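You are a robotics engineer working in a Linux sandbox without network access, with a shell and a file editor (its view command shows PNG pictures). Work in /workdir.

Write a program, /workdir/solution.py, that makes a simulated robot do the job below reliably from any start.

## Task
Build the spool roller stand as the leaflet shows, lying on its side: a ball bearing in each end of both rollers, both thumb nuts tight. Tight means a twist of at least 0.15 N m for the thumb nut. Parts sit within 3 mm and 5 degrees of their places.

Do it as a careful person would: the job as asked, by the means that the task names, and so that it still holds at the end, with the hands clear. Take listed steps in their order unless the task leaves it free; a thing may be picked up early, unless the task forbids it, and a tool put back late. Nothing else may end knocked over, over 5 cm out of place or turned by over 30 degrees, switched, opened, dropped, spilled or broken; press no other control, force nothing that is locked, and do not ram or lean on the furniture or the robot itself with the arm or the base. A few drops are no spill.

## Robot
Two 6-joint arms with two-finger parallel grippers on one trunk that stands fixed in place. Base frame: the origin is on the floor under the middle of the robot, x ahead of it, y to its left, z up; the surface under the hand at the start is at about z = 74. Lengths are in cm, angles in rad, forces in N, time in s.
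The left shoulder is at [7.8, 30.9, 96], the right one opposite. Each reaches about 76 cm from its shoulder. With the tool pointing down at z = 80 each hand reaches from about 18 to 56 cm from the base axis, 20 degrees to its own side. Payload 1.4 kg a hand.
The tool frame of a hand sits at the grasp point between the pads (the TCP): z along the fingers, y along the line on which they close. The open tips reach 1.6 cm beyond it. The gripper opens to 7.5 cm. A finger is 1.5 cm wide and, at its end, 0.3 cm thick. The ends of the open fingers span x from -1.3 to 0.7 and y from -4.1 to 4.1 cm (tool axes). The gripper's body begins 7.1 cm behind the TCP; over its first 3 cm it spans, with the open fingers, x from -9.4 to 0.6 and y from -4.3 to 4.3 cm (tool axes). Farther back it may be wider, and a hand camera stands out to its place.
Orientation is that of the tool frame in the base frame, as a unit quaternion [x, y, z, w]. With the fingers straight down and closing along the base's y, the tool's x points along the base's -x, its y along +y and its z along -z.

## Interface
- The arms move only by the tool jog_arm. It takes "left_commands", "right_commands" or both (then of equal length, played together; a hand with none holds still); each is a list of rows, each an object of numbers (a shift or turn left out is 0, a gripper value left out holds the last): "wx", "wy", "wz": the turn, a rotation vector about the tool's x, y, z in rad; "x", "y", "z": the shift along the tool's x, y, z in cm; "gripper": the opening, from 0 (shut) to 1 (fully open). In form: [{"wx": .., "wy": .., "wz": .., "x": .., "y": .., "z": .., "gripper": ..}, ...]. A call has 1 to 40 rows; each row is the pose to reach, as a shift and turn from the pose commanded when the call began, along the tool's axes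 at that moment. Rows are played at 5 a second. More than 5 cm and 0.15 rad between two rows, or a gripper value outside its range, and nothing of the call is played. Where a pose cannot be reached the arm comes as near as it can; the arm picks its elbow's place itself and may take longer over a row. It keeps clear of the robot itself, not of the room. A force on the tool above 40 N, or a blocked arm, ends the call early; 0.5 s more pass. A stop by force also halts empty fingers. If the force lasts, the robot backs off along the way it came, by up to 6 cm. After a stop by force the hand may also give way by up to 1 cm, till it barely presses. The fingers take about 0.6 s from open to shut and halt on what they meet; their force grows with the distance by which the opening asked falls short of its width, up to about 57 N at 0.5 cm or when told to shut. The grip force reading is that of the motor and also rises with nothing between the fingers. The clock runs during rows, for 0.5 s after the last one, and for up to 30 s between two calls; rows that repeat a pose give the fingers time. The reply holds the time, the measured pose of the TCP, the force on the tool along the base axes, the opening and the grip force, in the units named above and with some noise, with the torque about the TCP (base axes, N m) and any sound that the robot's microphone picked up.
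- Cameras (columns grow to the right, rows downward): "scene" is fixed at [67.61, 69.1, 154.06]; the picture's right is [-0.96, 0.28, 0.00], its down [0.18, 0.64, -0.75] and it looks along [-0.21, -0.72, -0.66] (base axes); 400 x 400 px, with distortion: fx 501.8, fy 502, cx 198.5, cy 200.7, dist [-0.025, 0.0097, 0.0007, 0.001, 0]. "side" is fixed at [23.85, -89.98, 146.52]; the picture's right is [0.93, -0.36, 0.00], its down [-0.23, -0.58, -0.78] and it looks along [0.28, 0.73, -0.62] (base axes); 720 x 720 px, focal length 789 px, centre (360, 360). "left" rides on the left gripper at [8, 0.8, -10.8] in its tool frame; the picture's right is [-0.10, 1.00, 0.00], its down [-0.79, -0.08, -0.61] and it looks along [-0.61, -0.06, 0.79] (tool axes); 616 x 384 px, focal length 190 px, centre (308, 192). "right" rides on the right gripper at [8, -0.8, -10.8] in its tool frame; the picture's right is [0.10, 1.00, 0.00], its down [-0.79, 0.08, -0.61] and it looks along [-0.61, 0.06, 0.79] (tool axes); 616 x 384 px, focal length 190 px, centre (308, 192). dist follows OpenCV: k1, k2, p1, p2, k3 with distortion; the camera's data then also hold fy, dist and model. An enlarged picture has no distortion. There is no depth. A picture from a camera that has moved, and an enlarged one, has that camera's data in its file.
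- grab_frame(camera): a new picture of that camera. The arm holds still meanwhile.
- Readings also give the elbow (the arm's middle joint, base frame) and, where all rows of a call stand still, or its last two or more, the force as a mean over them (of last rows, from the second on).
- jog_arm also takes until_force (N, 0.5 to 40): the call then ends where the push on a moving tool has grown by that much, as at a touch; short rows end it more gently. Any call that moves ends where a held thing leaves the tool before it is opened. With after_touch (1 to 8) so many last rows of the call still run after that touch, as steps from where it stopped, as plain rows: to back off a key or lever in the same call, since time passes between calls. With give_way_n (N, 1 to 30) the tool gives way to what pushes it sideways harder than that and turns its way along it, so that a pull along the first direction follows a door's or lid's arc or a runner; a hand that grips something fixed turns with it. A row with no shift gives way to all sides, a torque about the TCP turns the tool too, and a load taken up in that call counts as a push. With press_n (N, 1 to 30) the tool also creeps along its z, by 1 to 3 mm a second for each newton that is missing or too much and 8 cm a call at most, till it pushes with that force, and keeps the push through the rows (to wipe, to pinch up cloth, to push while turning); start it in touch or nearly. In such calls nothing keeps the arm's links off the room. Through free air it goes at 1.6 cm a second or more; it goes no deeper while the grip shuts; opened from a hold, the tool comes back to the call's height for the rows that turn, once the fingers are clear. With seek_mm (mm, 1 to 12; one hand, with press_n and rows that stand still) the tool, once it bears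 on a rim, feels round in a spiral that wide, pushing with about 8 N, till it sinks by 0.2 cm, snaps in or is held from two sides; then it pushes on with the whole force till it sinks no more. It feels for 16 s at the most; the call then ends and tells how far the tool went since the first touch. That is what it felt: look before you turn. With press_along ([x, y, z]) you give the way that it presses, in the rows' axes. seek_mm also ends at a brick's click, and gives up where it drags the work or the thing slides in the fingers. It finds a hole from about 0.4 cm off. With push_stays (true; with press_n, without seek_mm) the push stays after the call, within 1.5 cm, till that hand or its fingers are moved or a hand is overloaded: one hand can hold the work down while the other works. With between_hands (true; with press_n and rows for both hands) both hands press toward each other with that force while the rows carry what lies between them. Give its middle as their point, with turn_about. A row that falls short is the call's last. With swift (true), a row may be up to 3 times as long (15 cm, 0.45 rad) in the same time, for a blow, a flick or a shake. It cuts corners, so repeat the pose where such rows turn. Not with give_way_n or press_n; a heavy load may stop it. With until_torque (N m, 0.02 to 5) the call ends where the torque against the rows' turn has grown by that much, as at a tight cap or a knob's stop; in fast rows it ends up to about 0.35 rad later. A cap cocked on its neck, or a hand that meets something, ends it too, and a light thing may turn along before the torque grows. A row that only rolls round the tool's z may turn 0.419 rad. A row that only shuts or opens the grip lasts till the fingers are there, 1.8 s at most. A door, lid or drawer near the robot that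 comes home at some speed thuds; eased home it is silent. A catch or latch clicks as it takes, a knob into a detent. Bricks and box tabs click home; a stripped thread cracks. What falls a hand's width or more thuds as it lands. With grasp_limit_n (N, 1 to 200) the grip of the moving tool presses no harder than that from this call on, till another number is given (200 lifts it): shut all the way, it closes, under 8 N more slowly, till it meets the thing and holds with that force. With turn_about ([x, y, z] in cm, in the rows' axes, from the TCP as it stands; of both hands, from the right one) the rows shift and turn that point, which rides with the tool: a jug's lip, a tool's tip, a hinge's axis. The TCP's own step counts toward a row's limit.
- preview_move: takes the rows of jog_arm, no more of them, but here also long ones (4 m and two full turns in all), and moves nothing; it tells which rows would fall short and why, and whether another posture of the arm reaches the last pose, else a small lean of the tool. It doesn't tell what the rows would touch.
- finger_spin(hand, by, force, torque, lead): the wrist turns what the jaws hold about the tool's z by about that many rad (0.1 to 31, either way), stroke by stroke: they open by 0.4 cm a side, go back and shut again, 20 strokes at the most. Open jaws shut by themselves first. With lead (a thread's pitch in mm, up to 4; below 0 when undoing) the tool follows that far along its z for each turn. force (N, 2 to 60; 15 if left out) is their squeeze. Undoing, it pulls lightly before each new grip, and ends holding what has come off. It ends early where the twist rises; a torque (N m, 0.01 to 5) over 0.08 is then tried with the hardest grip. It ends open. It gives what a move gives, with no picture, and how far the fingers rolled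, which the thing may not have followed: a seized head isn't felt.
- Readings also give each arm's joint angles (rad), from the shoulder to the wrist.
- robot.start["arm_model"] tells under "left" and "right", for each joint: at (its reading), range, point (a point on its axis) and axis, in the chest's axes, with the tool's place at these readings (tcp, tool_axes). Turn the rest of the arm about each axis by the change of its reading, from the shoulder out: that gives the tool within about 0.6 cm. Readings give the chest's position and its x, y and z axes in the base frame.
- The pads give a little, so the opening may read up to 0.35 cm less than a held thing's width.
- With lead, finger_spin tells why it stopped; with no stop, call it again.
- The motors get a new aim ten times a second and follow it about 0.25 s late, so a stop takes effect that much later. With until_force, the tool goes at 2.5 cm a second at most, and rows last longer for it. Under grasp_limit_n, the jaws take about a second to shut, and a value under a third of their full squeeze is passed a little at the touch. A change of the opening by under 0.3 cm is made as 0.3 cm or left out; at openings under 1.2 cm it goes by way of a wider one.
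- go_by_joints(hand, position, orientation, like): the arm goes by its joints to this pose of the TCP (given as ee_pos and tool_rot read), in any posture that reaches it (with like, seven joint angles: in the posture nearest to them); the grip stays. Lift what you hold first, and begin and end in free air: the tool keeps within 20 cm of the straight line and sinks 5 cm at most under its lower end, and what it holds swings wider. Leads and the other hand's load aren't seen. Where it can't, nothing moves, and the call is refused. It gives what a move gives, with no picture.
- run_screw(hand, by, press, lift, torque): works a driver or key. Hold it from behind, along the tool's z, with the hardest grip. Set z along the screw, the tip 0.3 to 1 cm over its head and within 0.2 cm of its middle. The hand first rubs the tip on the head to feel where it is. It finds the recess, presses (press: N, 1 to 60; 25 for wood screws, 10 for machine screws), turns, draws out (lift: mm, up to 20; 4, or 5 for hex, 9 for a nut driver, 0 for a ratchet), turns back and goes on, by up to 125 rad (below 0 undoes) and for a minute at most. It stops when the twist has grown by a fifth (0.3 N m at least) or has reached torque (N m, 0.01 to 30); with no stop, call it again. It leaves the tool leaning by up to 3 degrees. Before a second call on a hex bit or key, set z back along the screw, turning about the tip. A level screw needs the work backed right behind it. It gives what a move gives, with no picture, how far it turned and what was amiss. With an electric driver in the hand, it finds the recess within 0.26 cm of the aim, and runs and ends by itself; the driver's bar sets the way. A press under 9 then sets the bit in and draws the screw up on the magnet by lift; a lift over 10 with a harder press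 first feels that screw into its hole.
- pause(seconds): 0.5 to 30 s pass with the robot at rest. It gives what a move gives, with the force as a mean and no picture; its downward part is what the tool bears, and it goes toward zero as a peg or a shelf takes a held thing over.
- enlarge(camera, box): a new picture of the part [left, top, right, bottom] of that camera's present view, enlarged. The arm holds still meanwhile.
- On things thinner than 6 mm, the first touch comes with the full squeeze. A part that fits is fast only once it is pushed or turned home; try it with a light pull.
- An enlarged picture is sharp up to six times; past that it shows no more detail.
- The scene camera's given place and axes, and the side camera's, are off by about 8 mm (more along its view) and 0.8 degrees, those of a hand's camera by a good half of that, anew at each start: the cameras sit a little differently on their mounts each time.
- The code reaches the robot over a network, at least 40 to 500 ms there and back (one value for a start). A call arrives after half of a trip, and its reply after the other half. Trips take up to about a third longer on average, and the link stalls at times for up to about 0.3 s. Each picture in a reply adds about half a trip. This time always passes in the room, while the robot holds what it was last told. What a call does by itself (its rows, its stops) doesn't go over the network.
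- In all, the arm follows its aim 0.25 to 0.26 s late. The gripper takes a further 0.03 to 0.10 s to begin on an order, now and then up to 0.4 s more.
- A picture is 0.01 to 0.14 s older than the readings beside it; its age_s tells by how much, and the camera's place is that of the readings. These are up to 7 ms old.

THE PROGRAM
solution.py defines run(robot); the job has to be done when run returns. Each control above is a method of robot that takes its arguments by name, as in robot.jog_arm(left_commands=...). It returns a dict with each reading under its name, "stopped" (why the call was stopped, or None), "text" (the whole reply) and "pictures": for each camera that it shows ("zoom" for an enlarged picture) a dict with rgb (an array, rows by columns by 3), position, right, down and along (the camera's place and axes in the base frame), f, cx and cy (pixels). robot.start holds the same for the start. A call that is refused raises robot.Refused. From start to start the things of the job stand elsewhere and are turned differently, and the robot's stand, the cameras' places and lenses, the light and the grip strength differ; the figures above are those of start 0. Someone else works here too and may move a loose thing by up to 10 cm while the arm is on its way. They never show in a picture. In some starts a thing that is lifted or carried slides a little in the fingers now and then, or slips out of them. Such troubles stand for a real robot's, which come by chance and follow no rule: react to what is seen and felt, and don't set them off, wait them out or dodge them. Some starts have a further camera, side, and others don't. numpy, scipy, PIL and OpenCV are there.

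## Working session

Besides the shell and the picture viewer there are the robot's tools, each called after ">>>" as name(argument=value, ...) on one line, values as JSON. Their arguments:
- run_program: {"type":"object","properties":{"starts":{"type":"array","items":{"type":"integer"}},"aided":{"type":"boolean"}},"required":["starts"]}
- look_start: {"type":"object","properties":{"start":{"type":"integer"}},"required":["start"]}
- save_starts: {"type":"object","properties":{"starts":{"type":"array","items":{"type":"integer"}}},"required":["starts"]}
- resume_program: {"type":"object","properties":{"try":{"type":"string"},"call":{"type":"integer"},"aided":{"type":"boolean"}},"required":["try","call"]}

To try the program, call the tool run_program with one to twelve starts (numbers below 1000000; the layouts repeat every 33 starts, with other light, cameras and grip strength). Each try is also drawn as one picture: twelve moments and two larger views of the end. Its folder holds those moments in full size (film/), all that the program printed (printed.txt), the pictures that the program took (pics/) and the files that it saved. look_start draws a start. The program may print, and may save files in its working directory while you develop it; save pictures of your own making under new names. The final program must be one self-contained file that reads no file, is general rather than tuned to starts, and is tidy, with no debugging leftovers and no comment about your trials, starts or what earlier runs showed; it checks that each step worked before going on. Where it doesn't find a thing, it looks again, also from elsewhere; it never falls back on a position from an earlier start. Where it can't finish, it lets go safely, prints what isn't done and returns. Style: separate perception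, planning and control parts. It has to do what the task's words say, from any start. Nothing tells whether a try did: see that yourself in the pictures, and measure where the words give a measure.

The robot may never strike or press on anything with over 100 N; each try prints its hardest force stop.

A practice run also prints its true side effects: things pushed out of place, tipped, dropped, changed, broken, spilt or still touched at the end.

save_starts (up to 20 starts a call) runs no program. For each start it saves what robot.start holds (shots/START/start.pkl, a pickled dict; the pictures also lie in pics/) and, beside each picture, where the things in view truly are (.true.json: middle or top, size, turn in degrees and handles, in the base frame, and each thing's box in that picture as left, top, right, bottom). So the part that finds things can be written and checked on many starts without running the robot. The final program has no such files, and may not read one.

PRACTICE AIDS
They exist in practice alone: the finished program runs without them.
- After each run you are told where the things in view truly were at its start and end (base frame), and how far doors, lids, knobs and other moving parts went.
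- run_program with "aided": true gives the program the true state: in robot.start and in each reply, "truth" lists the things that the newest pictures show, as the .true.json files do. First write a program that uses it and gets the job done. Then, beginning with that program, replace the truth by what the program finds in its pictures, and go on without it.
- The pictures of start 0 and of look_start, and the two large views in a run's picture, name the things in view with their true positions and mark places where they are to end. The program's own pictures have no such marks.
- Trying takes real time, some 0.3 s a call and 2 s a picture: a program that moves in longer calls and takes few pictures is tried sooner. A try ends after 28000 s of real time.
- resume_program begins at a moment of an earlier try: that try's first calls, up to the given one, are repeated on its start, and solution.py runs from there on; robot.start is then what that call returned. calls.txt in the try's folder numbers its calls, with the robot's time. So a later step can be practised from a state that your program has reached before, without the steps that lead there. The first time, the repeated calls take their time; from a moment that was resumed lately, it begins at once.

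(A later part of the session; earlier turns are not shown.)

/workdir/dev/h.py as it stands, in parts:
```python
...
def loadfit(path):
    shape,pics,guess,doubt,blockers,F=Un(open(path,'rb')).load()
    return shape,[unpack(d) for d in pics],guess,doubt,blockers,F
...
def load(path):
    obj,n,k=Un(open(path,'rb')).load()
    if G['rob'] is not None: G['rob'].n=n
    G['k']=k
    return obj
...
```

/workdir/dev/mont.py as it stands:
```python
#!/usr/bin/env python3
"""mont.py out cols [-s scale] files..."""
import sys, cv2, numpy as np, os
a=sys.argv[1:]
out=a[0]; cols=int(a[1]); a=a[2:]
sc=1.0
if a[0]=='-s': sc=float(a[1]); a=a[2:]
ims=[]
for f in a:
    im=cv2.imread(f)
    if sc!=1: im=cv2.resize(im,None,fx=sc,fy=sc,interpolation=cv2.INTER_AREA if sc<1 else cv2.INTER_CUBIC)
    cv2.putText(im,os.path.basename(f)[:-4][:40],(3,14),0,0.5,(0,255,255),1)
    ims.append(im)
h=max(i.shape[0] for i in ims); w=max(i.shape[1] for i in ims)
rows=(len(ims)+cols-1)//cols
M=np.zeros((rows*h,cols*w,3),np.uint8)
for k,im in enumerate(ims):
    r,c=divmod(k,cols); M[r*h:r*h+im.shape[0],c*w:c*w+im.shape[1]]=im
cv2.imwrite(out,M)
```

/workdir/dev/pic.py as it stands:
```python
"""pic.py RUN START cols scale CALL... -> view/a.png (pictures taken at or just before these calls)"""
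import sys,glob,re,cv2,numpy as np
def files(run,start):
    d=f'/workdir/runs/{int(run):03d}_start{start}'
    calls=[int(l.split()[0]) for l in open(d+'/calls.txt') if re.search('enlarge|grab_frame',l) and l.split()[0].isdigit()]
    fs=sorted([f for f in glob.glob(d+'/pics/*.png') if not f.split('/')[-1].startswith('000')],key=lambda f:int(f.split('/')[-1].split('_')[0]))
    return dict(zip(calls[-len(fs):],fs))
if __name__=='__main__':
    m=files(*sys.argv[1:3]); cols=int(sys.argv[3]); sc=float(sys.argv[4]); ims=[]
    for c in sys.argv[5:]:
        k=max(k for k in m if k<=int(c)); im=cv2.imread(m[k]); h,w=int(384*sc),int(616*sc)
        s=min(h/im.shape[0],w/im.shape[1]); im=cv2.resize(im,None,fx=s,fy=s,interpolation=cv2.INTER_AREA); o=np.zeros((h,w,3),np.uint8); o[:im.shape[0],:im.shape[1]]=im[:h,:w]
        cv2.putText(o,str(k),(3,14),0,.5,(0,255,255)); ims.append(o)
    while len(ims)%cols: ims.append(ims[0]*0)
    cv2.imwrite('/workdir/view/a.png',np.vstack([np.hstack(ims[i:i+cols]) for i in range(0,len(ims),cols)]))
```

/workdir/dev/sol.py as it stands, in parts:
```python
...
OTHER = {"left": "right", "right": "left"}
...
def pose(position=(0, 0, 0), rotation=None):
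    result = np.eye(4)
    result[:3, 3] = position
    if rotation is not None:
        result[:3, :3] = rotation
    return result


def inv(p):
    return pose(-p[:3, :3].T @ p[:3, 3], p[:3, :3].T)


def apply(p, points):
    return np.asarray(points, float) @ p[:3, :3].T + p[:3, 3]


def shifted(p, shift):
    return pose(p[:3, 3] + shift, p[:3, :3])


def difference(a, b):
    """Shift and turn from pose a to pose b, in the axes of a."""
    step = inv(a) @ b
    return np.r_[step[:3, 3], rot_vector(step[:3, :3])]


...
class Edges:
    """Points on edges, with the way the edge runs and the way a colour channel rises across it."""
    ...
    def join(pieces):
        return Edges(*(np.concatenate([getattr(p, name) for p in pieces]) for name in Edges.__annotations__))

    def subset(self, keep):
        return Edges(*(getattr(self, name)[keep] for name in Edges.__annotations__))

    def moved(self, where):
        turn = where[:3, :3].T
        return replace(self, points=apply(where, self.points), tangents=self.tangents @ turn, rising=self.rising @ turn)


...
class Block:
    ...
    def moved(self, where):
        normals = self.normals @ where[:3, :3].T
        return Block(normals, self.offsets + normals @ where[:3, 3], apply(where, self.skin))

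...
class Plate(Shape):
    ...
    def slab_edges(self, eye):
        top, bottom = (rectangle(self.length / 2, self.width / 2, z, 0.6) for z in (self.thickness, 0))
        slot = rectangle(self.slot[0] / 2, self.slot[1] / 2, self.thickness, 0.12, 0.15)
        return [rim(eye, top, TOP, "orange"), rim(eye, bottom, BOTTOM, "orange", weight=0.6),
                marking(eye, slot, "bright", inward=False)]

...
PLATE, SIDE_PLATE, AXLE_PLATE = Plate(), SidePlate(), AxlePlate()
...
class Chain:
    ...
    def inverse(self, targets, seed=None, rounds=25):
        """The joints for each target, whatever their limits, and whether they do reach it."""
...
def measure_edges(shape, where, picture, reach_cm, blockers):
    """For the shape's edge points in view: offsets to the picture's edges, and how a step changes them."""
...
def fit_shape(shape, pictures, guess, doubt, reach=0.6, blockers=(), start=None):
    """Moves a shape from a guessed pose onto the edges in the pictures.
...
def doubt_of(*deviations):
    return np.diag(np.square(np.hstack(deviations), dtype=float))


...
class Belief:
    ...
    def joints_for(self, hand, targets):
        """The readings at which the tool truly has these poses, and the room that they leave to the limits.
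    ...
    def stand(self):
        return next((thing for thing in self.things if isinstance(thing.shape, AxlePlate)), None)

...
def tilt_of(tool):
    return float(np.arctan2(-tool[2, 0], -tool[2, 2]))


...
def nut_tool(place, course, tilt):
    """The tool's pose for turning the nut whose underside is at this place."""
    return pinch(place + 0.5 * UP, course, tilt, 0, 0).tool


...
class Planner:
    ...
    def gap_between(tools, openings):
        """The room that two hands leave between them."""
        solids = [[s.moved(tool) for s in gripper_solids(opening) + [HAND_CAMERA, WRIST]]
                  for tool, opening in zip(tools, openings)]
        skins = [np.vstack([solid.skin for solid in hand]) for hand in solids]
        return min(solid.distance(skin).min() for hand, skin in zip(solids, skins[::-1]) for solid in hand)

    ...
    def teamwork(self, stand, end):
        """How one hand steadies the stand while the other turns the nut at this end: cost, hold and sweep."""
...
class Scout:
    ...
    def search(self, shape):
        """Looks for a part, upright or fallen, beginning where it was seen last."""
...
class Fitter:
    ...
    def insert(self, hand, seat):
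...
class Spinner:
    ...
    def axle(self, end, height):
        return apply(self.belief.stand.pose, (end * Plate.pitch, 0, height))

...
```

View /workdir/view/a.png

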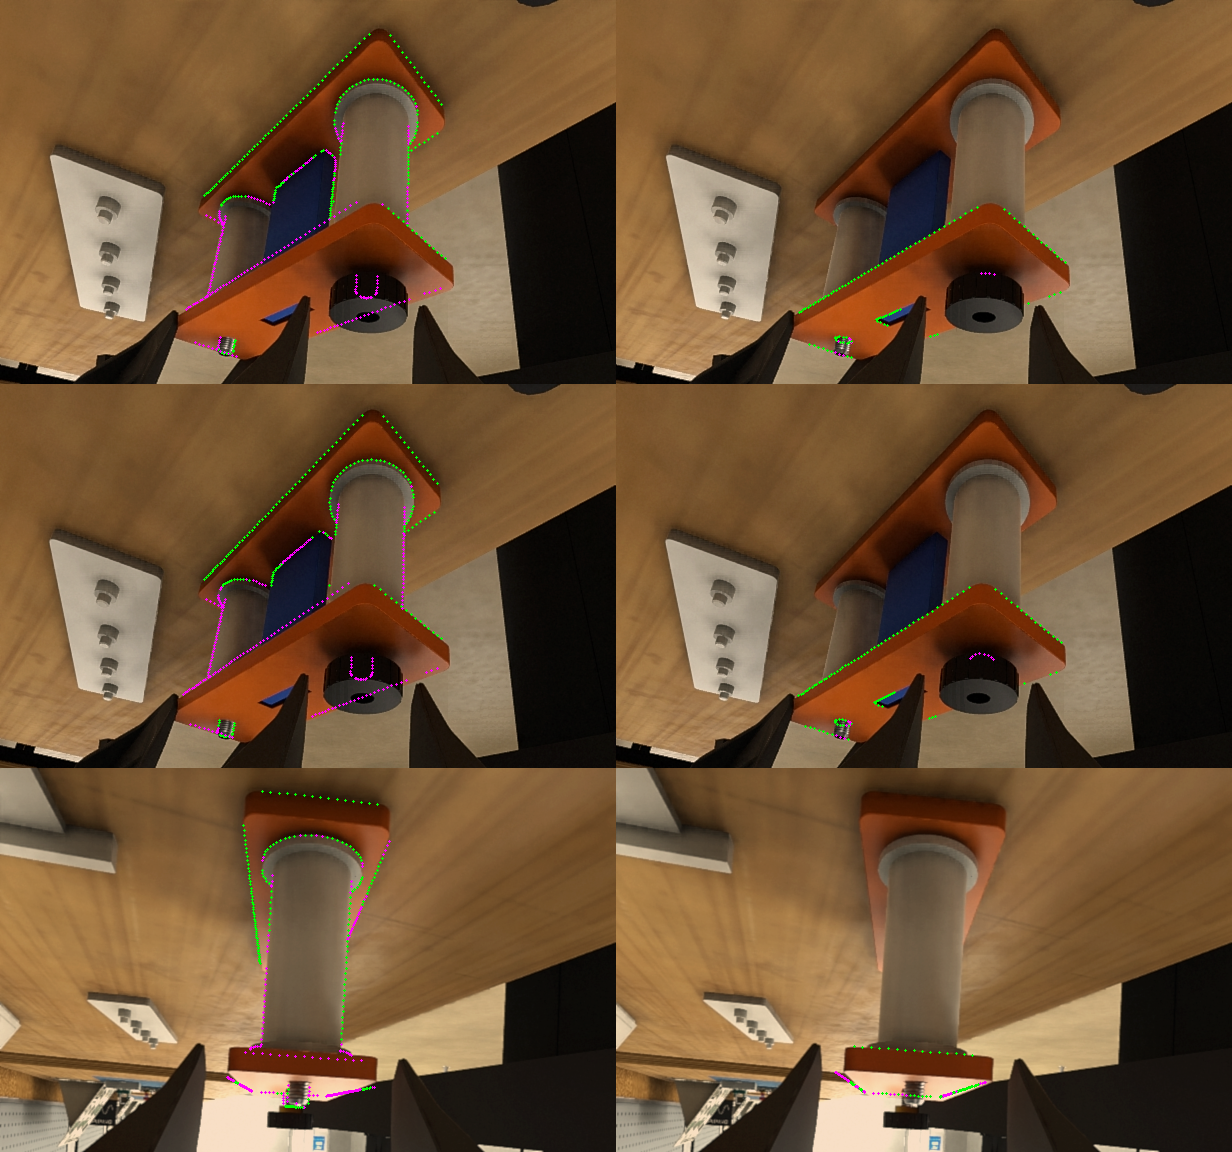

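```bash
cd /workdir && cat > dev/t_top.py <<'EOF'
import h as H, sol as S, numpy as np, sys, cv2
from dataclasses import replace
class Two(S.Stand):
    def __init__(s,parts,dz=0,w=1): super().__init__(parts); s.dz=dz; s.w=w
    def edges(s,eye):
        seat=S.shifted([p[1] for p in s.parts if p[0] is S.SIDE_PLATE][0],S.UP*s.dz)
        e=S.SIDE_PLATE.edges(S.apply(S.inv(seat),eye)).moved(seat); e=e.subset(e.channels==0)
        return S.Edges.join(s.slab_edges(eye)+[replace(e,weights=e.weights*s.w)])
ims=[]
for f in sys.argv[1:]:
    shape,pics,guess,doubt,bl,F0=H.loadfit(f)
    print(f,F0.matched.sum(),len(F0.matched),S.difference(guess,F0.pose)*H.MM,'sd',np.sqrt(np.diag(doubt))*H.MM)
    d=doubt+S.doubt_of(.1,.1,.1,.03,.02,0)
    for dz in (0,.1,.2,.3):
        st=Two(shape.parts,dz)
        F=S.fit_shape(st,pics,guess,d,.5,bl); m=S.measure_edges(st,F.pose,pics[-1],.15,bl)
        print('  dz',dz,F.matched.sum(),len(F.matched),S.difference(guess,F.pose)*H.MM,'rms %.2f'%np.sqrt(np.mean(np.clip(m[0][m[1]],-2,2)**2)))
EOF
python3 dev/t_top.py runs/030_start22/f/237.pkl runs/030_start22/f/243.pkl runs/030_start22/f/249.pkl runs/030_start11/f/259.pkl; grep -h "side plate" runs/030_start22/log.txt | grep NEW
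```

```text
runs/030_start22/f/237.pkl 286 498 [-0.89  0.59 -1.08  0.21  0.21 -0.01] sd [2.43 2.65 1.78 0.37 0.34 0.96]
  dz 0 141 189 [-1.59 -0.14  0.38 -0.58  0.56  0.13] rms 0.89
  dz 0.1 145 190 [-1.15  0.38 -0.82 -0.36  0.45  0.  ] rms 0.88
  dz 0.2 153 190 [-0.69  0.9  -2.03 -0.17  0.33 -0.16] rms 0.84
  dz 0.3 141 189 [-0.22  1.45 -3.29  0.03  0.22 -0.62] rms 0.90
runs/030_start22/f/243.pkl 252 453 [-0.55 -0.58 -1.47  0.16  0.23  0.71] sd [2.56 2.79 1.77 0.37 0.34 0.97]
  dz 0 149 185 [-1.18 -1.26 -0.08 -0.45  0.42  0.73] rms 0.83
  dz 0.1 150 186 [-0.73 -0.74 -1.27 -0.23  0.31  0.59] rms 0.83
  dz 0.2 152 187 [-0.22 -0.23 -2.52 -0.05  0.18  0.35] rms 0.82
  dz 0.3 150 188 [ 0.31  0.25 -3.79  0.09  0.05  0.29] rms 0.84
runs/030_start22/f/249.pkl 248 451 [-1.28 -1.35 -0.86  0.1   0.18  0.76] sd [2.57 2.77 1.77 0.38 0.33 0.97]
  dz 0 151 185 [-1.97 -2.03  0.55 -0.6   0.45  0.83] rms 0.88
  dz 0.1 152 186 [-1.5  -1.52 -0.61 -0.37  0.33  0.7 ] rms 0.88
  dz 0.2 147 186 [-1.   -1.   -1.77 -0.14  0.18  0.5 ] rms 0.88
  dz 0.3 139 187 [-0.52 -0.46 -2.88  0.11  0.03  0.25] rms 0.95
runs/030_start11/f/259.pkl 253 460 [ 0.46 -0.08  1.01 -0.17  0.3  -0.07] sd [1.46 1.75 1.01 0.34 0.27 0.64]
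  dz 0 152 238 [-1.4   0.57 -2.09  0.9  -0.95 -0.39] rms 1.12
  dz 0.1 119 249 [-0.81  0.42 -2.35 -2.95 -1.08 -0.47] rms 1.31
  dz 0.2 126 251 [-1.98  0.62 -3.33 -2.62 -1.02 -0.45] rms 1.33
  dz 0.3 127 251 [-3.05  0.81 -4.33 -2.4  -1.04 -0.45] rms 1.33
   NEW [271] side plate [64.0, -25.3, 75.6] y-130 t0
```

```bash
cd /workdir && cat > dev/t_sweep.py <<'EOF'
import h as H, sol as S, numpy as np, sys
for a in sys.argv[1:]:
    st,ck,end=a.split(':'); end=int(end)
    job,_=H.load(f'runs/030_start{st}/ck_{ck}.pkl'); b=job.belief; P=job.cell.planner
    _,hold,sw=P.teamwork(b.stand.pose,end); h=sw.hand; ch=b.chains[h]
    part=b.stand.pose@hold.tool
    print(a,h,'tilt',round(sw.tilt/S.DEG),'from',round(sw.first/S.DEG),'to',round(sw.last/S.DEG),'helper',round(S.tilt_of(part)/S.DEG),b.joints_for(S.OTHER[h],part)[0],'stand',b.stand.place)
    for c in np.linspace(sw.first,sw.last,5):
        T=S.nut_tool(job.spinner.axle(end,9.8),c,sw.tilt); q,room=b.joints_for(h,T)
        print('   ',round(c/S.DEG),q,'true',ch.inverse(T)[0][3:],'room %.2f'%room,'gap %.1f'%P.gap_between((T,part),(4,5)))
print(ch.low,ch.high)
EOF
python3 dev/t_sweep.py 24:10:-1 31:10:-1 22:11:1 0:10:-1 11:10:-1
```

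```text
24:10:-1 right tilt 30 from 134 to -26 helper 60 [ 0.33  0.26  2.44 -0.07  0.62 -0.98] stand [32.92  1.13 74.  ]
    134 [ 0.63  0.53  1.65  1.07  1.03 -1.74] true [ 1.04  1.05 -1.72] room 0.31 gap 3.5
    94 [ 0.65  0.32  1.97  0.57  1.11 -0.93] true [ 0.54  1.14 -0.92] room 0.97 gap 5.1
    54 [ 0.73  0.22  2.13  0.3   1.44 -0.19] true [ 0.28  1.47 -0.17] room 0.93 gap 3.5
    14 [0.83 0.25 2.07 0.39 1.82 0.52] true [0.37 1.86 0.53] room 0.98 gap 6.2
    -26 [0.89 0.41 1.82 0.79 2.05 1.3 ] true [0.78 2.08 1.32] room 0.74 gap 3.4
31:10:-1 left tilt 30 from 33 to -127 helper 60 [ 0.27  0.46  2.11  0.15  0.58 -1.1 ] stand [39.49 -0.2  74.01]
    33 [0.76 0.64 1.47 0.94 2.08 1.34] true [0.85 2.08 1.31] room 0.59 gap 2.9
    -7 [0.71 0.47 1.77 0.5  1.85 0.56] true [0.42 1.85 0.53] room 1.03 gap 6.5
    -47 [ 0.62  0.44  1.83  0.41  1.47 -0.13] true [ 0.33  1.47 -0.17] room 1.12 gap 3.5
    -87 [ 0.55  0.54  1.64  0.7   1.15 -0.85] true [ 0.6   1.14 -0.9 ] room 0.84 gap 5.0
    -127 [ 0.54  0.78  1.23  1.26  1.05 -1.66] true [ 1.13  1.05 -1.71] room 0.28 gap 3.5
22:11:1 left tilt 30 from 38 to -122 helper 60 [ 0.42  0.58  1.92  0.14  0.63 -0.97] stand [39.17  4.39 74.  ]
    38 [0.66 0.46 1.74 0.8  2.07 1.26] true [0.8  2.08 1.32] room 0.74 gap 2.9
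    -2 [0.61 0.3  2.01 0.38 1.84 0.48] true [0.38 1.86 0.53] room 1.04 gap 6.5
    -42 [ 0.51  0.26  2.06  0.29  1.46 -0.22] true [ 0.29  1.47 -0.17] room 0.99 gap 3.5
    -82 [ 0.43  0.37  1.89  0.56  1.13 -0.96] true [ 0.56  1.14 -0.91] room 0.97 gap 4.9
    -122 [ 0.41  0.58  1.55  1.08  1.04 -1.77] true [ 1.06  1.05 -1.72] room 0.29 gap 3.5
0:10:-1 right tilt 30 from 138 to -22 helper 60 [ 0.31  0.28  2.39 -0.15  0.55 -0.93] stand [37.69 -0.37 74.  ]
    138 [ 0.56  0.67  1.42  1.25  1.05 -1.87] true [ 1.22  1.07 -1.91] room 0.19 gap 3.6
    98 [ 0.57  0.44  1.79  0.72  1.09 -1.06] true [ 0.69  1.09 -1.11] room 0.82 gap 4.9
    58 [ 0.63  0.32  1.99  0.38  1.38 -0.31] true [ 0.34  1.38 -0.35] room 1.06 gap 3.4
    18 [0.73 0.32 1.98 0.41 1.77 0.39] true [0.34 1.77 0.35] room 1.07 gap 6.1
    -22 [0.79 0.46 1.75 0.77 2.04 1.15] true [0.69 2.05 1.11] room 0.76 gap 3.6
11:10:-1 left tilt 30 from 16 to -144 helper 50 [ 0.11  0.43  1.99  0.87  0.75 -1.82] stand [ 33.4  -11.49  74.01]
    16 [1.04 0.65 1.43 0.88 2.04 1.25] true [0.91 2.08 1.3 ] room 0.63 gap 3.8
    -24 [0.99 0.48 1.74 0.43 1.82 0.47] true [0.47 1.85 0.52] room 1.08 gap 2.8
    -64 [ 0.91  0.44  1.81  0.33  1.44 -0.22] true [ 0.37  1.47 -0.17] room 1.18 gap 3.1
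    -104 [ 0.84  0.55  1.62  0.61  1.11 -0.94] true [ 0.65  1.15 -0.9 ] room 0.90 gap 2.4
    -144 [ 0.82  0.78  1.21  1.17  1.01 -1.75] true [ 1.21  1.05 -1.7 ] room 0.31 gap 3.1
[-2.58 -1.54  0.52 -1.54  0.03 -2.06] [3.02 2.06 3.05 1.54 3.11 2.06]
```

```bash
cd /workdir && sed -n '/pick \[18[0-9]\]/,/RECOVER \[215\]/p' runs/030_start20/log.txt | cut -c1-175 | sed -E 's/ +/ /g' | tail -19; echo; W=170 dev/lg 30 19 6 6 f | grep -v NEW | head -24; ls runs/030_start19/f | grep roller | tr '\n' ' '; ls runs/030_start20/f | grep roller | tr '\n' ' '
```

```text
 fit 150 [195] roller 122/194 at [61.3 1.37 73.95] d [ 0.09 0.03 -0.06] [ 0.15 0.12 -0.03] sd [0.17 0.19 0.18]
 pick miss [-0.37 -0.53 -2.86 -0.2 0.13 -0.23] F[1.5, 0.1, 0.9] w5.57
 fit 151 [198] roller 77/172 at [61.77 1.01 76.39] d [ 0.04 0.02 -0.1 ] [-1.01 -2.14 -0. ] sd [0.77 0.22 0.3 ]
 fit 152 [199] roller 88/172 at [61.75 1.03 76.38] d [ 0.06 0.01 -0.12] [-1.61 -3.27 0. ] sd [2.32 0.65 0.9 ]
 TROUBLE [199] Missing the roller does not show in the fingers < locate_load pick fetch fit attempt
 RECOVER [199] False
 fit 153 [206] axle plate 492/532 at [40.09 -4.67 74.06] d [-0.31 0.24 0.06] [-0.07 -0.01 -0.12] sd [0.42 0.43 0.18]
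 stand at [206] [40.08 -4.64 74. ] 92
 [207] jog_arm: left hand out of reach, approached as far as the arm can: row 15 (row 15: the arm would meet the other arm; short by 0.7 cm and 0.017 rad)
 [208] jog_arm: left hand out of reach, approached as far as the arm can: row 2 (row 2: the arm would meet the other arm; short by 1.2 cm and 0.017 rad)
 [209] jog_arm: left hand out of reach, approached as far as the arm can: row 1 (row 1: the arm would meet the other arm; short by 0.3 cm and 0.017 rad)
 TROUBLE [209] Trouble the left arm did not get to its place < travel approach insert fit attempt drive run
 RECOVER [209] False
 [211] jog_arm: left hand out of reach, approached as far as the arm can: row 1 (row 1: the arm would meet the other arm; short by 0.4 cm and 0.017 rad)
 [213] jog_arm: left hand out of reach, approached as far as the arm can: row 1 (row 1: the arm would meet the other arm; short by 0.4 cm and 0.017 rad)
 [214] jog_arm: left hand out of reach, approached as far as the arm can: row 1 (row 1: the arm would meet the other arm; short by 0.4 cm and 0.017 rad)
 [215] jog_arm: left hand out of reach, approached as far as the arm can: row 1 (row 1: the arm would meet the other arm; short by 0.4 cm and 0.017 rad)
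 TROUBLE [215] Trouble the left arm did not get to its place < travel park look_from around tour find_stand
 RECOVER [215] True

STEP 6 fitting a roller
  pick [280] roller left at [49.97 33.2 74.] tilt 15 course -1 cost 0.0
   fit 200 [282] roller 144/178 at [49.88 33.12 73.95] d [0.09 0.07 -0.05] [0.1 -0.19 -0.03] sd [0.25 0.22 0.21]
   fit 201 [284] roller 132/184 at [49.91 33.18 73.97] d [0.06 0.02 -0.04] [0.14 -0.2 0.01] sd [0.26 0.25 0.17]
   fit 202 [287] roller 142/185 at [49.91 33.23 74.] d [0.06 -0.03 -0.01] [0.07 -0.28 0.03] sd [0.16 0.15 0.15]
   pick miss [-0.28 -0.74 0.24 0.01 -0.09 0.04] F[-0.3, -0.1, 1.0] w5.64
   fit 203 [290] roller 116/165 at [49.99 33.28 76.44] d [0.04 0.02 0.06] [0.17 -0.22 0.] sd [0.76 0.08 0.3]
   in hand [0.85 0.17 0.73 0.17 -0.31 0.04] F[-0.3, -0.2, -2.5] w3.6
   fit 204 [293] roller 94/163 at [35.23 2.8 85.15] d [-0.06 0. -0.14] [-0.05 -0.52 -0.] sd [0.76 0.08 0.3]
   fit 205 [294] roller 93/163 at [35.23 2.79 85.14] d [-0.07 0. -0.16] [-0.02 -0.61 0.] sd [2.27 0.24 0.9]
  TROUBLE [294] Missing the roller does not show in the fingers < locate_load measure approach insert fit attempt
  RECOVER [294] False
   fit 206 [301] axle plate 503/550 at [35.45 -2.72 74.02] d [-0.1 0.07 0.01] [0.21 -0.01 0.22] sd [0.46 0.46 0.16]
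  stand at [301] [35.55 -2.69 74.01] 92
   [302] jog_arm: left hand out of reach, approached as far as the arm can: row 12 (row 12: the arm would meet the other arm; short by 2.5 cm and 0.07 rad)
   [303] jog_arm: left hand out of reach, approached as far as the arm can: row 2 (row 2: the arm would meet the other arm; short by 1.4 cm and 0.035 rad)
   [304] jog_arm: left hand out of reach, approached as far as the arm can: row 2 (row 2: the arm would meet the other arm; short by 1.4 cm and 0.035 rad)
  TROUBLE [304] Trouble the left arm did not get to its place < travel approach insert fit attempt drive run
  RECOVER [304] False
   fit 207 [310] axle plate 497/551 at [35.59 -2.72 74.04] d [-0.03 -0.04 0.03] [-0.02 0.03 -0.04] sd [0.37 0.37 0.09]
  stand at [310] [35.59 -2.71 74.01] 92
   [311] jog_arm: left hand out of reach, approached as far as the arm can: row 12 (row 12: the arm would meet the other arm; short by 2.2 cm and 0.052 rad)
   [312] jog_arm: left hand out of reach, approached as far as the arm can: row 2 (row 2: the arm would meet the other arm; short by 1.7 cm and 0.035 rad)
   [313] jog_arm: left hand out of reach, approached as far as the arm can: row 2 (row 2: the arm would meet the other arm; short by 1.9 cm and 0.035 rad)
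004_roller.jpg 006_roller.jpg 190_roller.jpg 191_roller.jpg 204_roller.jpg 205_roller.jpg 209_roller.jpg 213_roller.jpg 214_roller.jpg 220_roller.jpg 221_roller.jpg 227_roller.jpg 228_roller.jpg 234_roller.jpg 235_roller.jpg 150_roller.jpg 151_roller.jpg 152_roller.jpg 162_roller.jpg 164_roller.jpg 
```

```bash
cd /workdir && W=170 dev/lg 30 23 7 8 | grep -v NEW | awk '/offset/{o=$0; next} {if(o)print o; o=""; print}' | head -48
```

```text
STEP 7 fitting a bearing
  pick [216] bearing left at [23.88 21.28 75.6] tilt 5 course -29 cost 0.1
   pick miss [0.24 0.09 0.93 -0.13 0.09 -0.17] F[-0.7, 0.2, 0.8] w3.81
   in hand [1.26 0.28 1.43 0.8 -1.91 -0.18] F[0.3, -0.3, -2.3] w2.07
   offset [232] [0.17 0.37 27.52 0.31 -0.45 -0.15]
   lowered 1.70 [-1.21 0.73 21.45 0.37 -0.3 -0.15] F[2.7, -1.8, 10.8] w2.07
   offset [235] [-1.25 0.73 22.22 0.41 -0.44 -0.11]
   lowered 3.75 [1.57 -0.47 34.81 0.27 -0.98 -0.11] F[-2.2, 2.5, -1.6] w2.07
   offset [241] [0.23 -0.07 28.69 -0.09 0. 0.39]
   lowered 1.70 [-0.82 -0.24 20.99 -0.09 0. 0.39] F[2.6, -0.6, 10.8] w2.07
   offset [244] [-0.56 0. 22.14 -0.11 -0.04 0.45]
   lowered 3.75 [1.34 -0.77 35.04 -0.24 -0.32 0.33] F[-2.5, 2.8, -0.1] w2.07
   offset [250] [0.22 0.75 28.16 0.17 -0.16 0.49]
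   lowered 1.70 [-0.78 0.22 21.22 0.06 -0.21 0.49] F[2.6, -2.1, 11.4] w2.07
   offset [253] [-0.11 0.88 21.99 0.1 -0.38 0.53]
   lowered 3.75 [2.26 0.33 35.97 -0.03 -0.65 0.4] F[-3.4, 2.8, -0.7] w2.07
   offset [256] [1.97 -0.2 35.04 0.03 -0.74 0.45]
  TROUBLE [256] Trouble the bearing does not go in < insert fit attempt drive run <module> _run_code
  RECOVER [256] False
  stand at [263] [35.15 -0.06 74.] 91
   [264] jog_arm: left hand out of reach, approached as far as the arm can: row 13 (row 13: the arm would meet the other arm; short by 2.7 cm and 0.0 rad)
   [265] jog_arm: left hand out of reach, approached as far as the arm can: row 2 (row 2: the arm would meet the other arm; short by 1.5 cm and 0.0 rad)
   [266] jog_arm: left hand out of reach, approached as far as the arm can: row 2 (row 2: the arm would meet the other arm; short by 1.5 cm and 0.0 rad)
  TROUBLE [266] Trouble the left arm did not get to its place < travel approach insert fit attempt drive run
  RECOVER [266] False
  stand at [272] [35.17 -0.08 74.] 91
   [273] jog_arm: left hand out of reach, approached as far as the arm can: row 13 (row 13: the arm would meet the other arm; short by 2.7 cm and 0.0 rad)
   [274] jog_arm: left hand out of reach, approached as far as the arm can: row 2 (row 2: the arm would meet the other arm; short by 1.5 cm and 0.0 rad)
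   [275] jog_arm: left hand out of reach, approached as far as the arm can: row 2 (row 2: the arm would meet the other arm; short by 1.3 cm and 0.0 rad)
  TROUBLE [275] Trouble the left arm did not get to its place < travel approach insert fit attempt drive run
  RECOVER [275] True
  stand at [281] [35.16 -0.07 74.] 91
  set down [(array([42., 38.]), 0)]
  pick [291] bearing left at [41.91 38.13 74.] tilt 10 course 15 cost 0.0
   pick miss [-1.81 0.85 -0.73 -0.11 -0.52 -0.15] F[0.4, 1.7, 1.6] w3.84
   in hand [0.7 0.11 -1.41 0.43 -1.2 -0.17] F[0.0, 0.3, -2.6] w2.04
   offset [307] [0.85 0.52 28.86 0.16 -0.13 -0.12]
   lowered 1.70 [-0.72 -1.14 20.87 0.06 -0.07 -0.03] F[2.2, -1.7, 10.3] w2.04
   offset [310] [-0.37 -0.95 21.5 0.19 -0.17 -0.03]
   lowered 3.75 [1.93 0.72 35.21 0.54 -0.43 -0.01] F[-1.1, 0.8, -1.4] w2.04
   offset [316] [-0.24 -0.34 30.02 0.29 -0.07 0.32]
   lowered 1.70 [1.12 -0.01 17.33 0.39 -0.27 0.32] F[0.8, 0.4, 0.4] w2.04
   lowered 0.75 [0.75 -0.35 7.08 0.13 -0.22 0.3] F[-2.2, 1.7, 0.3] w2.04
   offset [320] [2.03 0.31 7.26 0.71 -1.49 0.45]
   on stand bearing [-0.1 0.01 1.46 -0.12 -0.36 -0.]
STEP 8 fitting a bearing
  pick [324] bearing left at [24.47 26.52 75.6] tilt 0 course -12 cost 0.2
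   pick miss [0.74 0.22 0.49 -0.43 -0.12 -0.04] F[-0.3, 1.6, 1.0] w3.84
```

```bash
cd /workdir && for s in 0 6 21 5 20 23 24 14 22 31 11 19; do echo -n "$s: "; grep -E "on stand (bearing|roller|cross|side)" runs/030_start$s/log.txt | sed -E 's/.*on stand ([a-z]+)[a-z ]*\[ *([^ ]+) +([^ ]+) +([^ ]+).*/\1 \4/' | awk '{printf "%s %s, ", substr($1,1,2), $2}'; echo; done; python3 dev/pic.py 30 23 2 1 232 235 244 320; python3 dev/mont.py view/b.png 2 runs/030_start19/f/204_roller.jpg runs/030_start19/f/190_roller.jpg runs/030_start20/f/151_roller.jpg runs/030_start20/f/150_roller.jpg
```

```text
0: be 0.9, be 0.53, cr -0.4, ro 1.04, ro 1.37, be 1.44, be 1.78, si -0.18, 
6: be 0.56, be 0.94, cr -0.34, ro 0.85, ro 1.4, be 1.25, be 1.68, si 0.03, 
21: be 0.71, be 0.57, cr -0.07, ro 0.88, ro 1.08, 
5: be 0.77, be 0.71, cr -0.75, ro 0.78, ro 1.01, 
20: be 0.81, be 0.77, cr 0.24, ro 0.75, ro 1.63, be 0.95, be 1.04, si -0.24, 
23: be 0.73, be 0.65, cr -0.83, ro 0.88, ro 1.44, be 1.46, be 1.84, 
24: be 0.87, be 0.64, cr -0.47, ro 0.68, ro 1.59, be 0.94, be 0.74, si 0.01, 
14: be 0.88, be 0.68, cr -0.73, ro 0.95, ro 0.67, be 0.66, be 1.48, 
22: be 0.74, be 0.72, cr -0.6, ro 0.75, ro 0.97, be 1.2, be 1.14, si -0.29, 
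31: be 0.69, be 0.81, cr -0.83, ro 1.26, ro 0.69, be 1.36, be 1.4, si -0.73, 
11: be 0.42, be 0.72, cr -0.87, ro 1.17, ro 1.29, be 1.46, be 0.89, si -0.42, 
19: be 1.03, be 0.55, cr -0.67, ro 1.1, 
```

View /workdir/view/a.png

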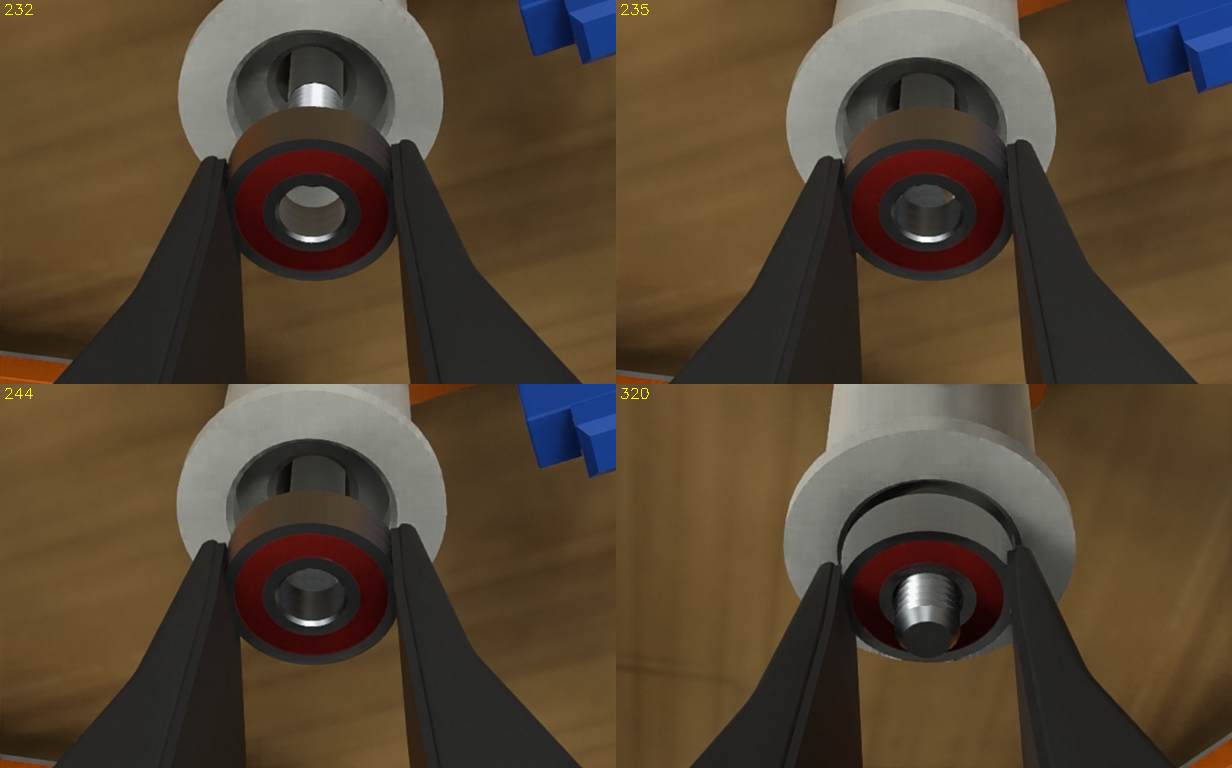

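View /workdir/view/b.png

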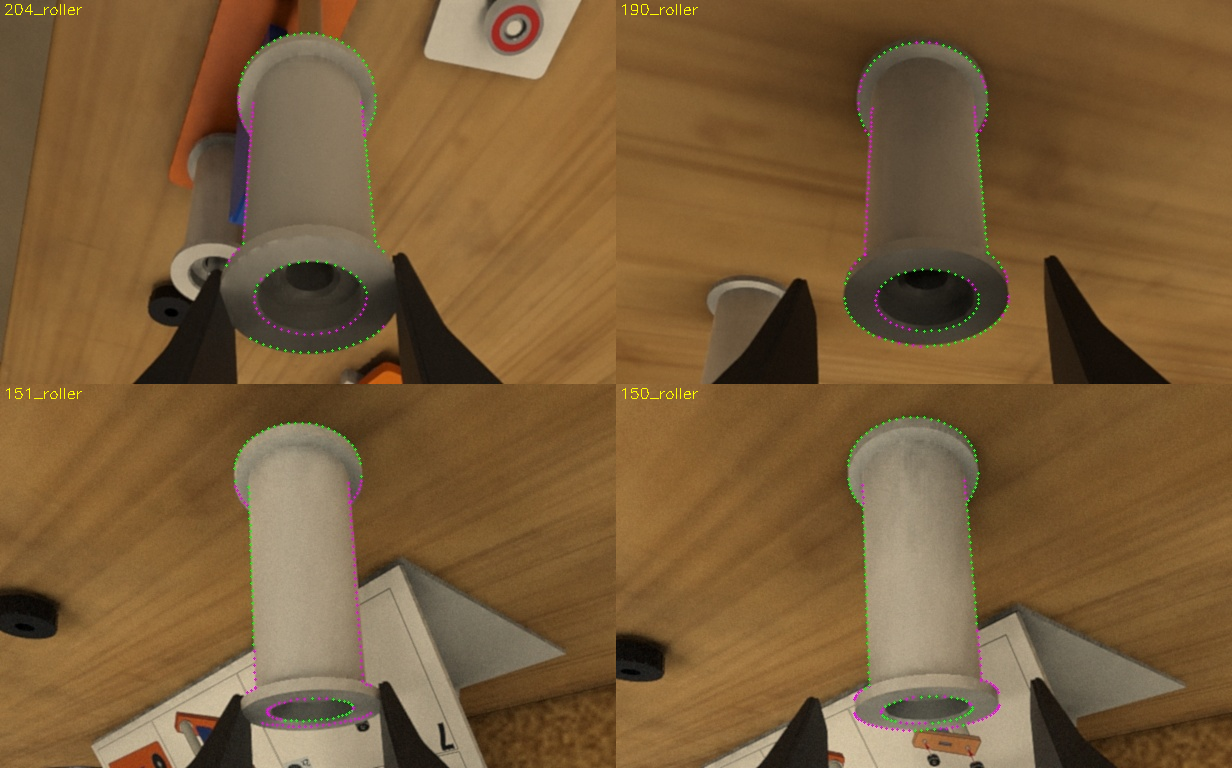

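```bash
cd /workdir && python3 - <<'EOF'
import sys; sys.path.insert(0,'dev')
import pic,cv2,numpy as np
m=pic.files(30,23); ims=[]
for c in (232,235,244,253,310,316):
    im=cv2.imread(m[c]); r=im[...,2].astype(int)-im[...,1]*2; ys,xs=np.nonzero((r>25)&(im[...,2]<140)&(np.abs(np.arange(616)-308)<110)[None]&(np.arange(384)>100)[:,None]); x,y=int(np.median(xs)),int(np.median(ys))
    o=cv2.resize(im[y-100:y+50,x-60:x+60],None,fx=3.3,fy=3.3,interpolation=cv2.INTER_CUBIC); o=np.clip(255*(o/255.)**0.6,0,255).astype(np.uint8); cv2.putText(o,str(c),(3,14),0,.5,(0,255,255)); ims.append(o)
cv2.imwrite('view/a.png',np.vstack([np.hstack(ims[:3]),np.hstack(ims[3:])]))
EOF
for s in 0 6 21 5 20 23 24 14 22 31 11 19; do echo -n "$s: "; awk '/^STEP/{printf " |%s:",$2} /lowered/{gsub(/[][,]/," "); if($2!=last && ($2=="1.70"||$2=="8.50"||$2=="8.40"||$2=="0.90"||$2=="-0.05")) printf " %.1f(%s)", $5/10-$2, $12}' runs/030_start$s/log.txt; echo; done
```

```text
0:  |0: |1: |2: 0.2(1.9) |3: 0.1(1.5) |4: 0.0(3.6) |5: 0.1(0.8) 0.2(0.8) 0.0(1.0) |6: 0.1(0.7) |7: 0.3(1.1) |8: -0.1(1.8) |9: 0.1(0.7) |10:
6:  |0: |1: |2: -0.1(0.7) |3: 0.1(1.6) |4: 0.1(2.6) |5: 0.1(0.3) 0.1(1.4) |6: 0.0(1.5) |7: 0.2(2.0) |8: 0.1(1.7) |9: 0.1(0.2) |10:
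21:  |0: |1: |2: 0.5(1.1) 0.2(0.3) |3: 0.2(1.1) |4: 0.0(5.8) |5: 0.1(1.6) |6: 0.1(-1.4) 0.1(0.3) |7:
5:  |0: |1: |2: -0.1(1.5) |3: -0.0(0.9) |4: 0.0(5.1) |5: 0.1(-0.1) 0.1(0.2) |6: 0.1(0.8) 0.0(0.9) |7:
20:  |0: |1: |2: 0.3(-0.7) |3: 0.1(1.4) |4: 0.1(3.6) |5: 0.1(0.7) 0.0(0.1) |6: 0.1(-0.2) |7: 0.2(0.6) |8: 0.2(1.3) |9: -0.1(0.8) |10:
23:  |0: |1: |2: 0.0(1.8) |3: 0.1(1.6) |4: -0.0(3.7) |5: 0.1(-0.9) 0.0(1.6) |6: 0.0(-0.5) |7: 0.4(10.8) 0.4(10.8) 0.4(11.4) 0.4(10.3) 0.0(0.4) |8: 0.4(9.4) 0.3(14.1) 0.4(10.6) -0.0(1.7) |9:
24:  |0: |1: |2: 0.1(1.3) |3: -0.0(0.6) |4: 0.0(4.2) |5: 0.2(0.5) |6: 0.0(0.7) |7: 0.3(3.9) |8: -0.1(2.0) |9: 0.0(1.6) |10:
14:  |0: |1: |2: 0.3(0.0) |3: -0.0(0.4) |4: 0.6(9.1) 0.2(1.0) |5: 0.2(-0.9) -0.1(0.0) -0.0(0.9) 0.0(0.9) -0.1(0.2) |6: -0.0(0.5) |7: 0.3(1.0) |8: -0.0(1.9) |9: 0.1(0.4) 0.1(-0.7) 0.2(0.9)
22:  |0: |1: |2: -0.1(1.6) |3: -0.1(2.1) |4: 0.1(1.0) |5: 0.2(1.4) |6: -0.0(1.0) |7: 0.0(0.5) |8: 0.6(15.8) -0.0(1.0) |9: 0.2(0.4) |10: |11:
31:  |0: |1: |2: -0.0(1.2) |3: 0.0(1.0) |4: 0.0(3.4) |5: 0.1(0.4) |6: 0.2(1.0) |7: 0.0(1.7) |8: -0.0(0.2) |9: 0.0(1.3) |10:
11:  |0: |1: |2: 0.5(12.3) 0.5(12.6) 0.1(0.3) |3: 0.3(1.1) |4: 0.5(21.1) |5: 0.3(1.2) 0.2(0.1) |6: 0.0(-0.1) |7: 0.0(1.7) |8: 0.2(0.7) |9: 0.1(1.0) |10:
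19:  |0: |1: |2: 0.3(1.7) |3: -0.0(0.3) |4: 0.5(16.1) 0.1(1.3) |5: 0.0(0.9) -0.0(0.5) 0.2(0.8) 0.1(0.6) |6:
```

View /workdir/view/a.png

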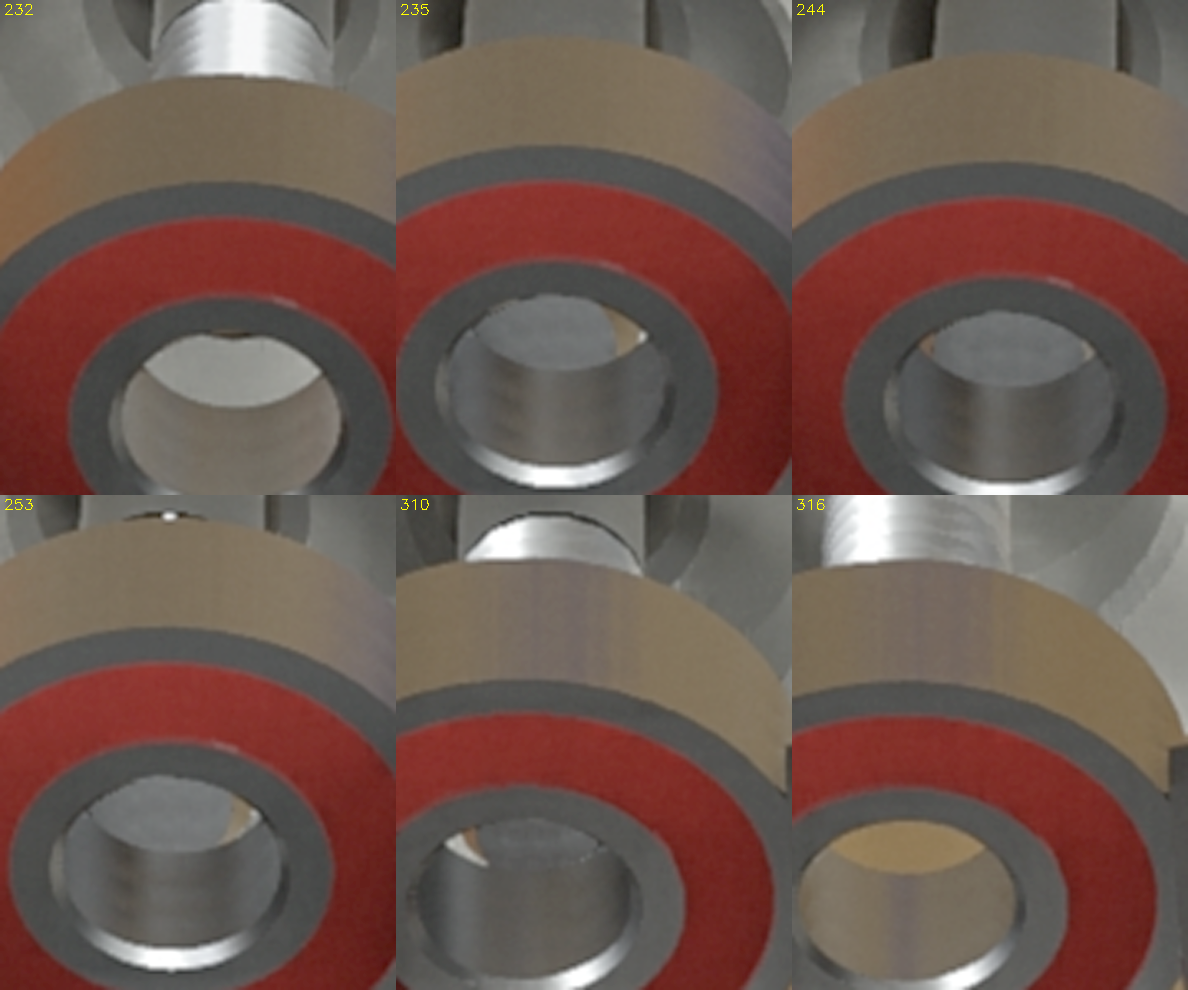

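```bash
cd /workdir && cat > dev/bias.py <<'EOF'
import re,sys,glob,collections,numpy as np
R=collections.defaultdict(list)
for f in sorted(glob.glob(f'runs/{int(sys.argv[1]):03d}_start*/log.txt')):
    step=0; last=None; tilt=0
    for l in open(f):
        if l.startswith('STEP'): step=int(l.split()[1])
        m=re.search(r'pick \[.*tilt (-?\d+)',l)
        if m: tilt=int(m[1])
        m=re.match(r'\s+offset \[\d+\] \[(.*)\]',l)
        if m: last=np.array(m[1].split(),float)
        if 'on stand' in l and 'nut' not in l and last is not None and 'None' not in l:
            R[{2:'low bearing',3:'low bearing',4:'brace',5:'roller',6:'roller',7:'up bearing',8:'up bearing',9:'side'}[step]].append((f.split('start')[1].split('/')[0],tilt,last)); last=None
for k,v in R.items():
    a=np.array([x[2] for x in v]); print(k,'mean',a.mean(0).round(2),'sd',a.std(0).round(2))
    print('   ',' '.join(f'{s}/t{t}:{o[0]:.1f},{o[1]:.1f}' for s,t,o in v))
EOF
python3 dev/bias.py 30
```

```text
low bearing mean [-0.15  0.24 12.06 -0.03  0.25 -0.  ] sd [ 0.48  0.44 15.78  0.73  0.54  0.58]
    0/t20:0.5,-0.2 0/t20:0.3,-0.4 11/t20:-1.2,0.4 11/t25:-0.2,0.8 14/t20:0.1,-0.0 14/t15:-0.2,-0.1 19/t20:0.6,0.0 19/t20:0.5,1.2 20/t20:0.1,-0.1 20/t20:-0.1,0.2 21/t20:-0.7,0.6 21/t20:-0.3,0.6 22/t20:-0.8,0.7 22/t20:0.3,-0.4 23/t20:-0.4,0.8 23/t20:-0.6,-0.3 24/t20:-0.3,0.7 24/t20:0.0,0.1 31/t20:0.7,-0.1 31/t20:-0.3,0.0 5/t20:0.0,0.6 5/t20:-0.2,0.4 6/t20:-0.1,-0.2 6/t15:-1.0,0.5
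brace mean [-0.02 -0.   -0.46  0.29  0.07 -0.04] sd [0.2  0.21 0.44 0.4  0.15 0.21]
    0/t15:-0.2,0.1 11/t15:-0.0,-0.3 14/t20:-0.2,-0.1 19/t15:0.2,0.1 20/t40:-0.2,-0.4 21/t25:0.2,-0.2 22/t15:-0.1,0.1 23/t15:0.1,0.2 24/t15:0.3,-0.0 31/t15:0.1,0.2 5/t15:-0.2,0.2 6/t15:-0.2,-0.2
roller mean [ 0.16  0.05  1.45 -0.03  0.21  0.06] sd [0.42 0.38 0.57 0.32 0.3  0.41]
    0/t15:0.2,0.2 0/t20:1.5,0.8 11/t15:0.1,-0.1 11/t15:0.3,-0.3 14/t30:0.6,0.3 14/t35:-0.1,0.2 19/t20:0.4,0.3 20/t25:-0.3,0.5 20/t15:0.3,-0.3 21/t25:-0.1,-0.0 21/t25:0.5,-0.1 22/t15:-0.1,0.1 22/t40:0.4,0.1 23/t15:-0.7,0.1 23/t15:0.1,-0.2 24/t15:0.2,0.4 24/t15:-0.5,-1.2 31/t15:0.4,-0.2 31/t25:-0.2,0.1 5/t35:0.5,0.6 5/t25:0.1,0.0 6/t20:-0.0,-0.1 6/t20:0.1,-0.2
up bearing mean [-0.14  0.43  8.76  0.57  0.56  0.08] sd [0.8  0.56 1.53 0.55 0.83 0.3 ]
    0/t10:-0.8,0.3 0/t0:-1.2,-0.2 11/t10:-0.6,0.8 11/t25:-0.6,1.3 14/t25:0.1,0.1 14/t10:0.1,0.0 20/t20:0.1,-0.2 20/t10:-0.5,0.8 22/t10:0.1,-0.2 22/t10:-0.1,0.3 23/t10:2.0,0.3 23/t0:1.2,1.1 24/t10:-0.3,1.3 24/t10:0.1,0.3 31/t10:0.1,-0.3 31/t20:0.1,-0.2 6/t15:-1.6,0.7 6/t10:-0.7,1.4
side mean [ 0.17  0.04  0.5   0.12  0.07 -0.01] sd [0.19 0.22 0.65 0.2  0.28 0.17]
    0/t10:-0.2,0.2 11/t10:0.4,0.4 20/t10:0.2,-0.2 22/t40:0.3,0.2 24/t10:0.3,-0.2 31/t40:0.1,0.0 6/t10:0.0,-0.1
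```

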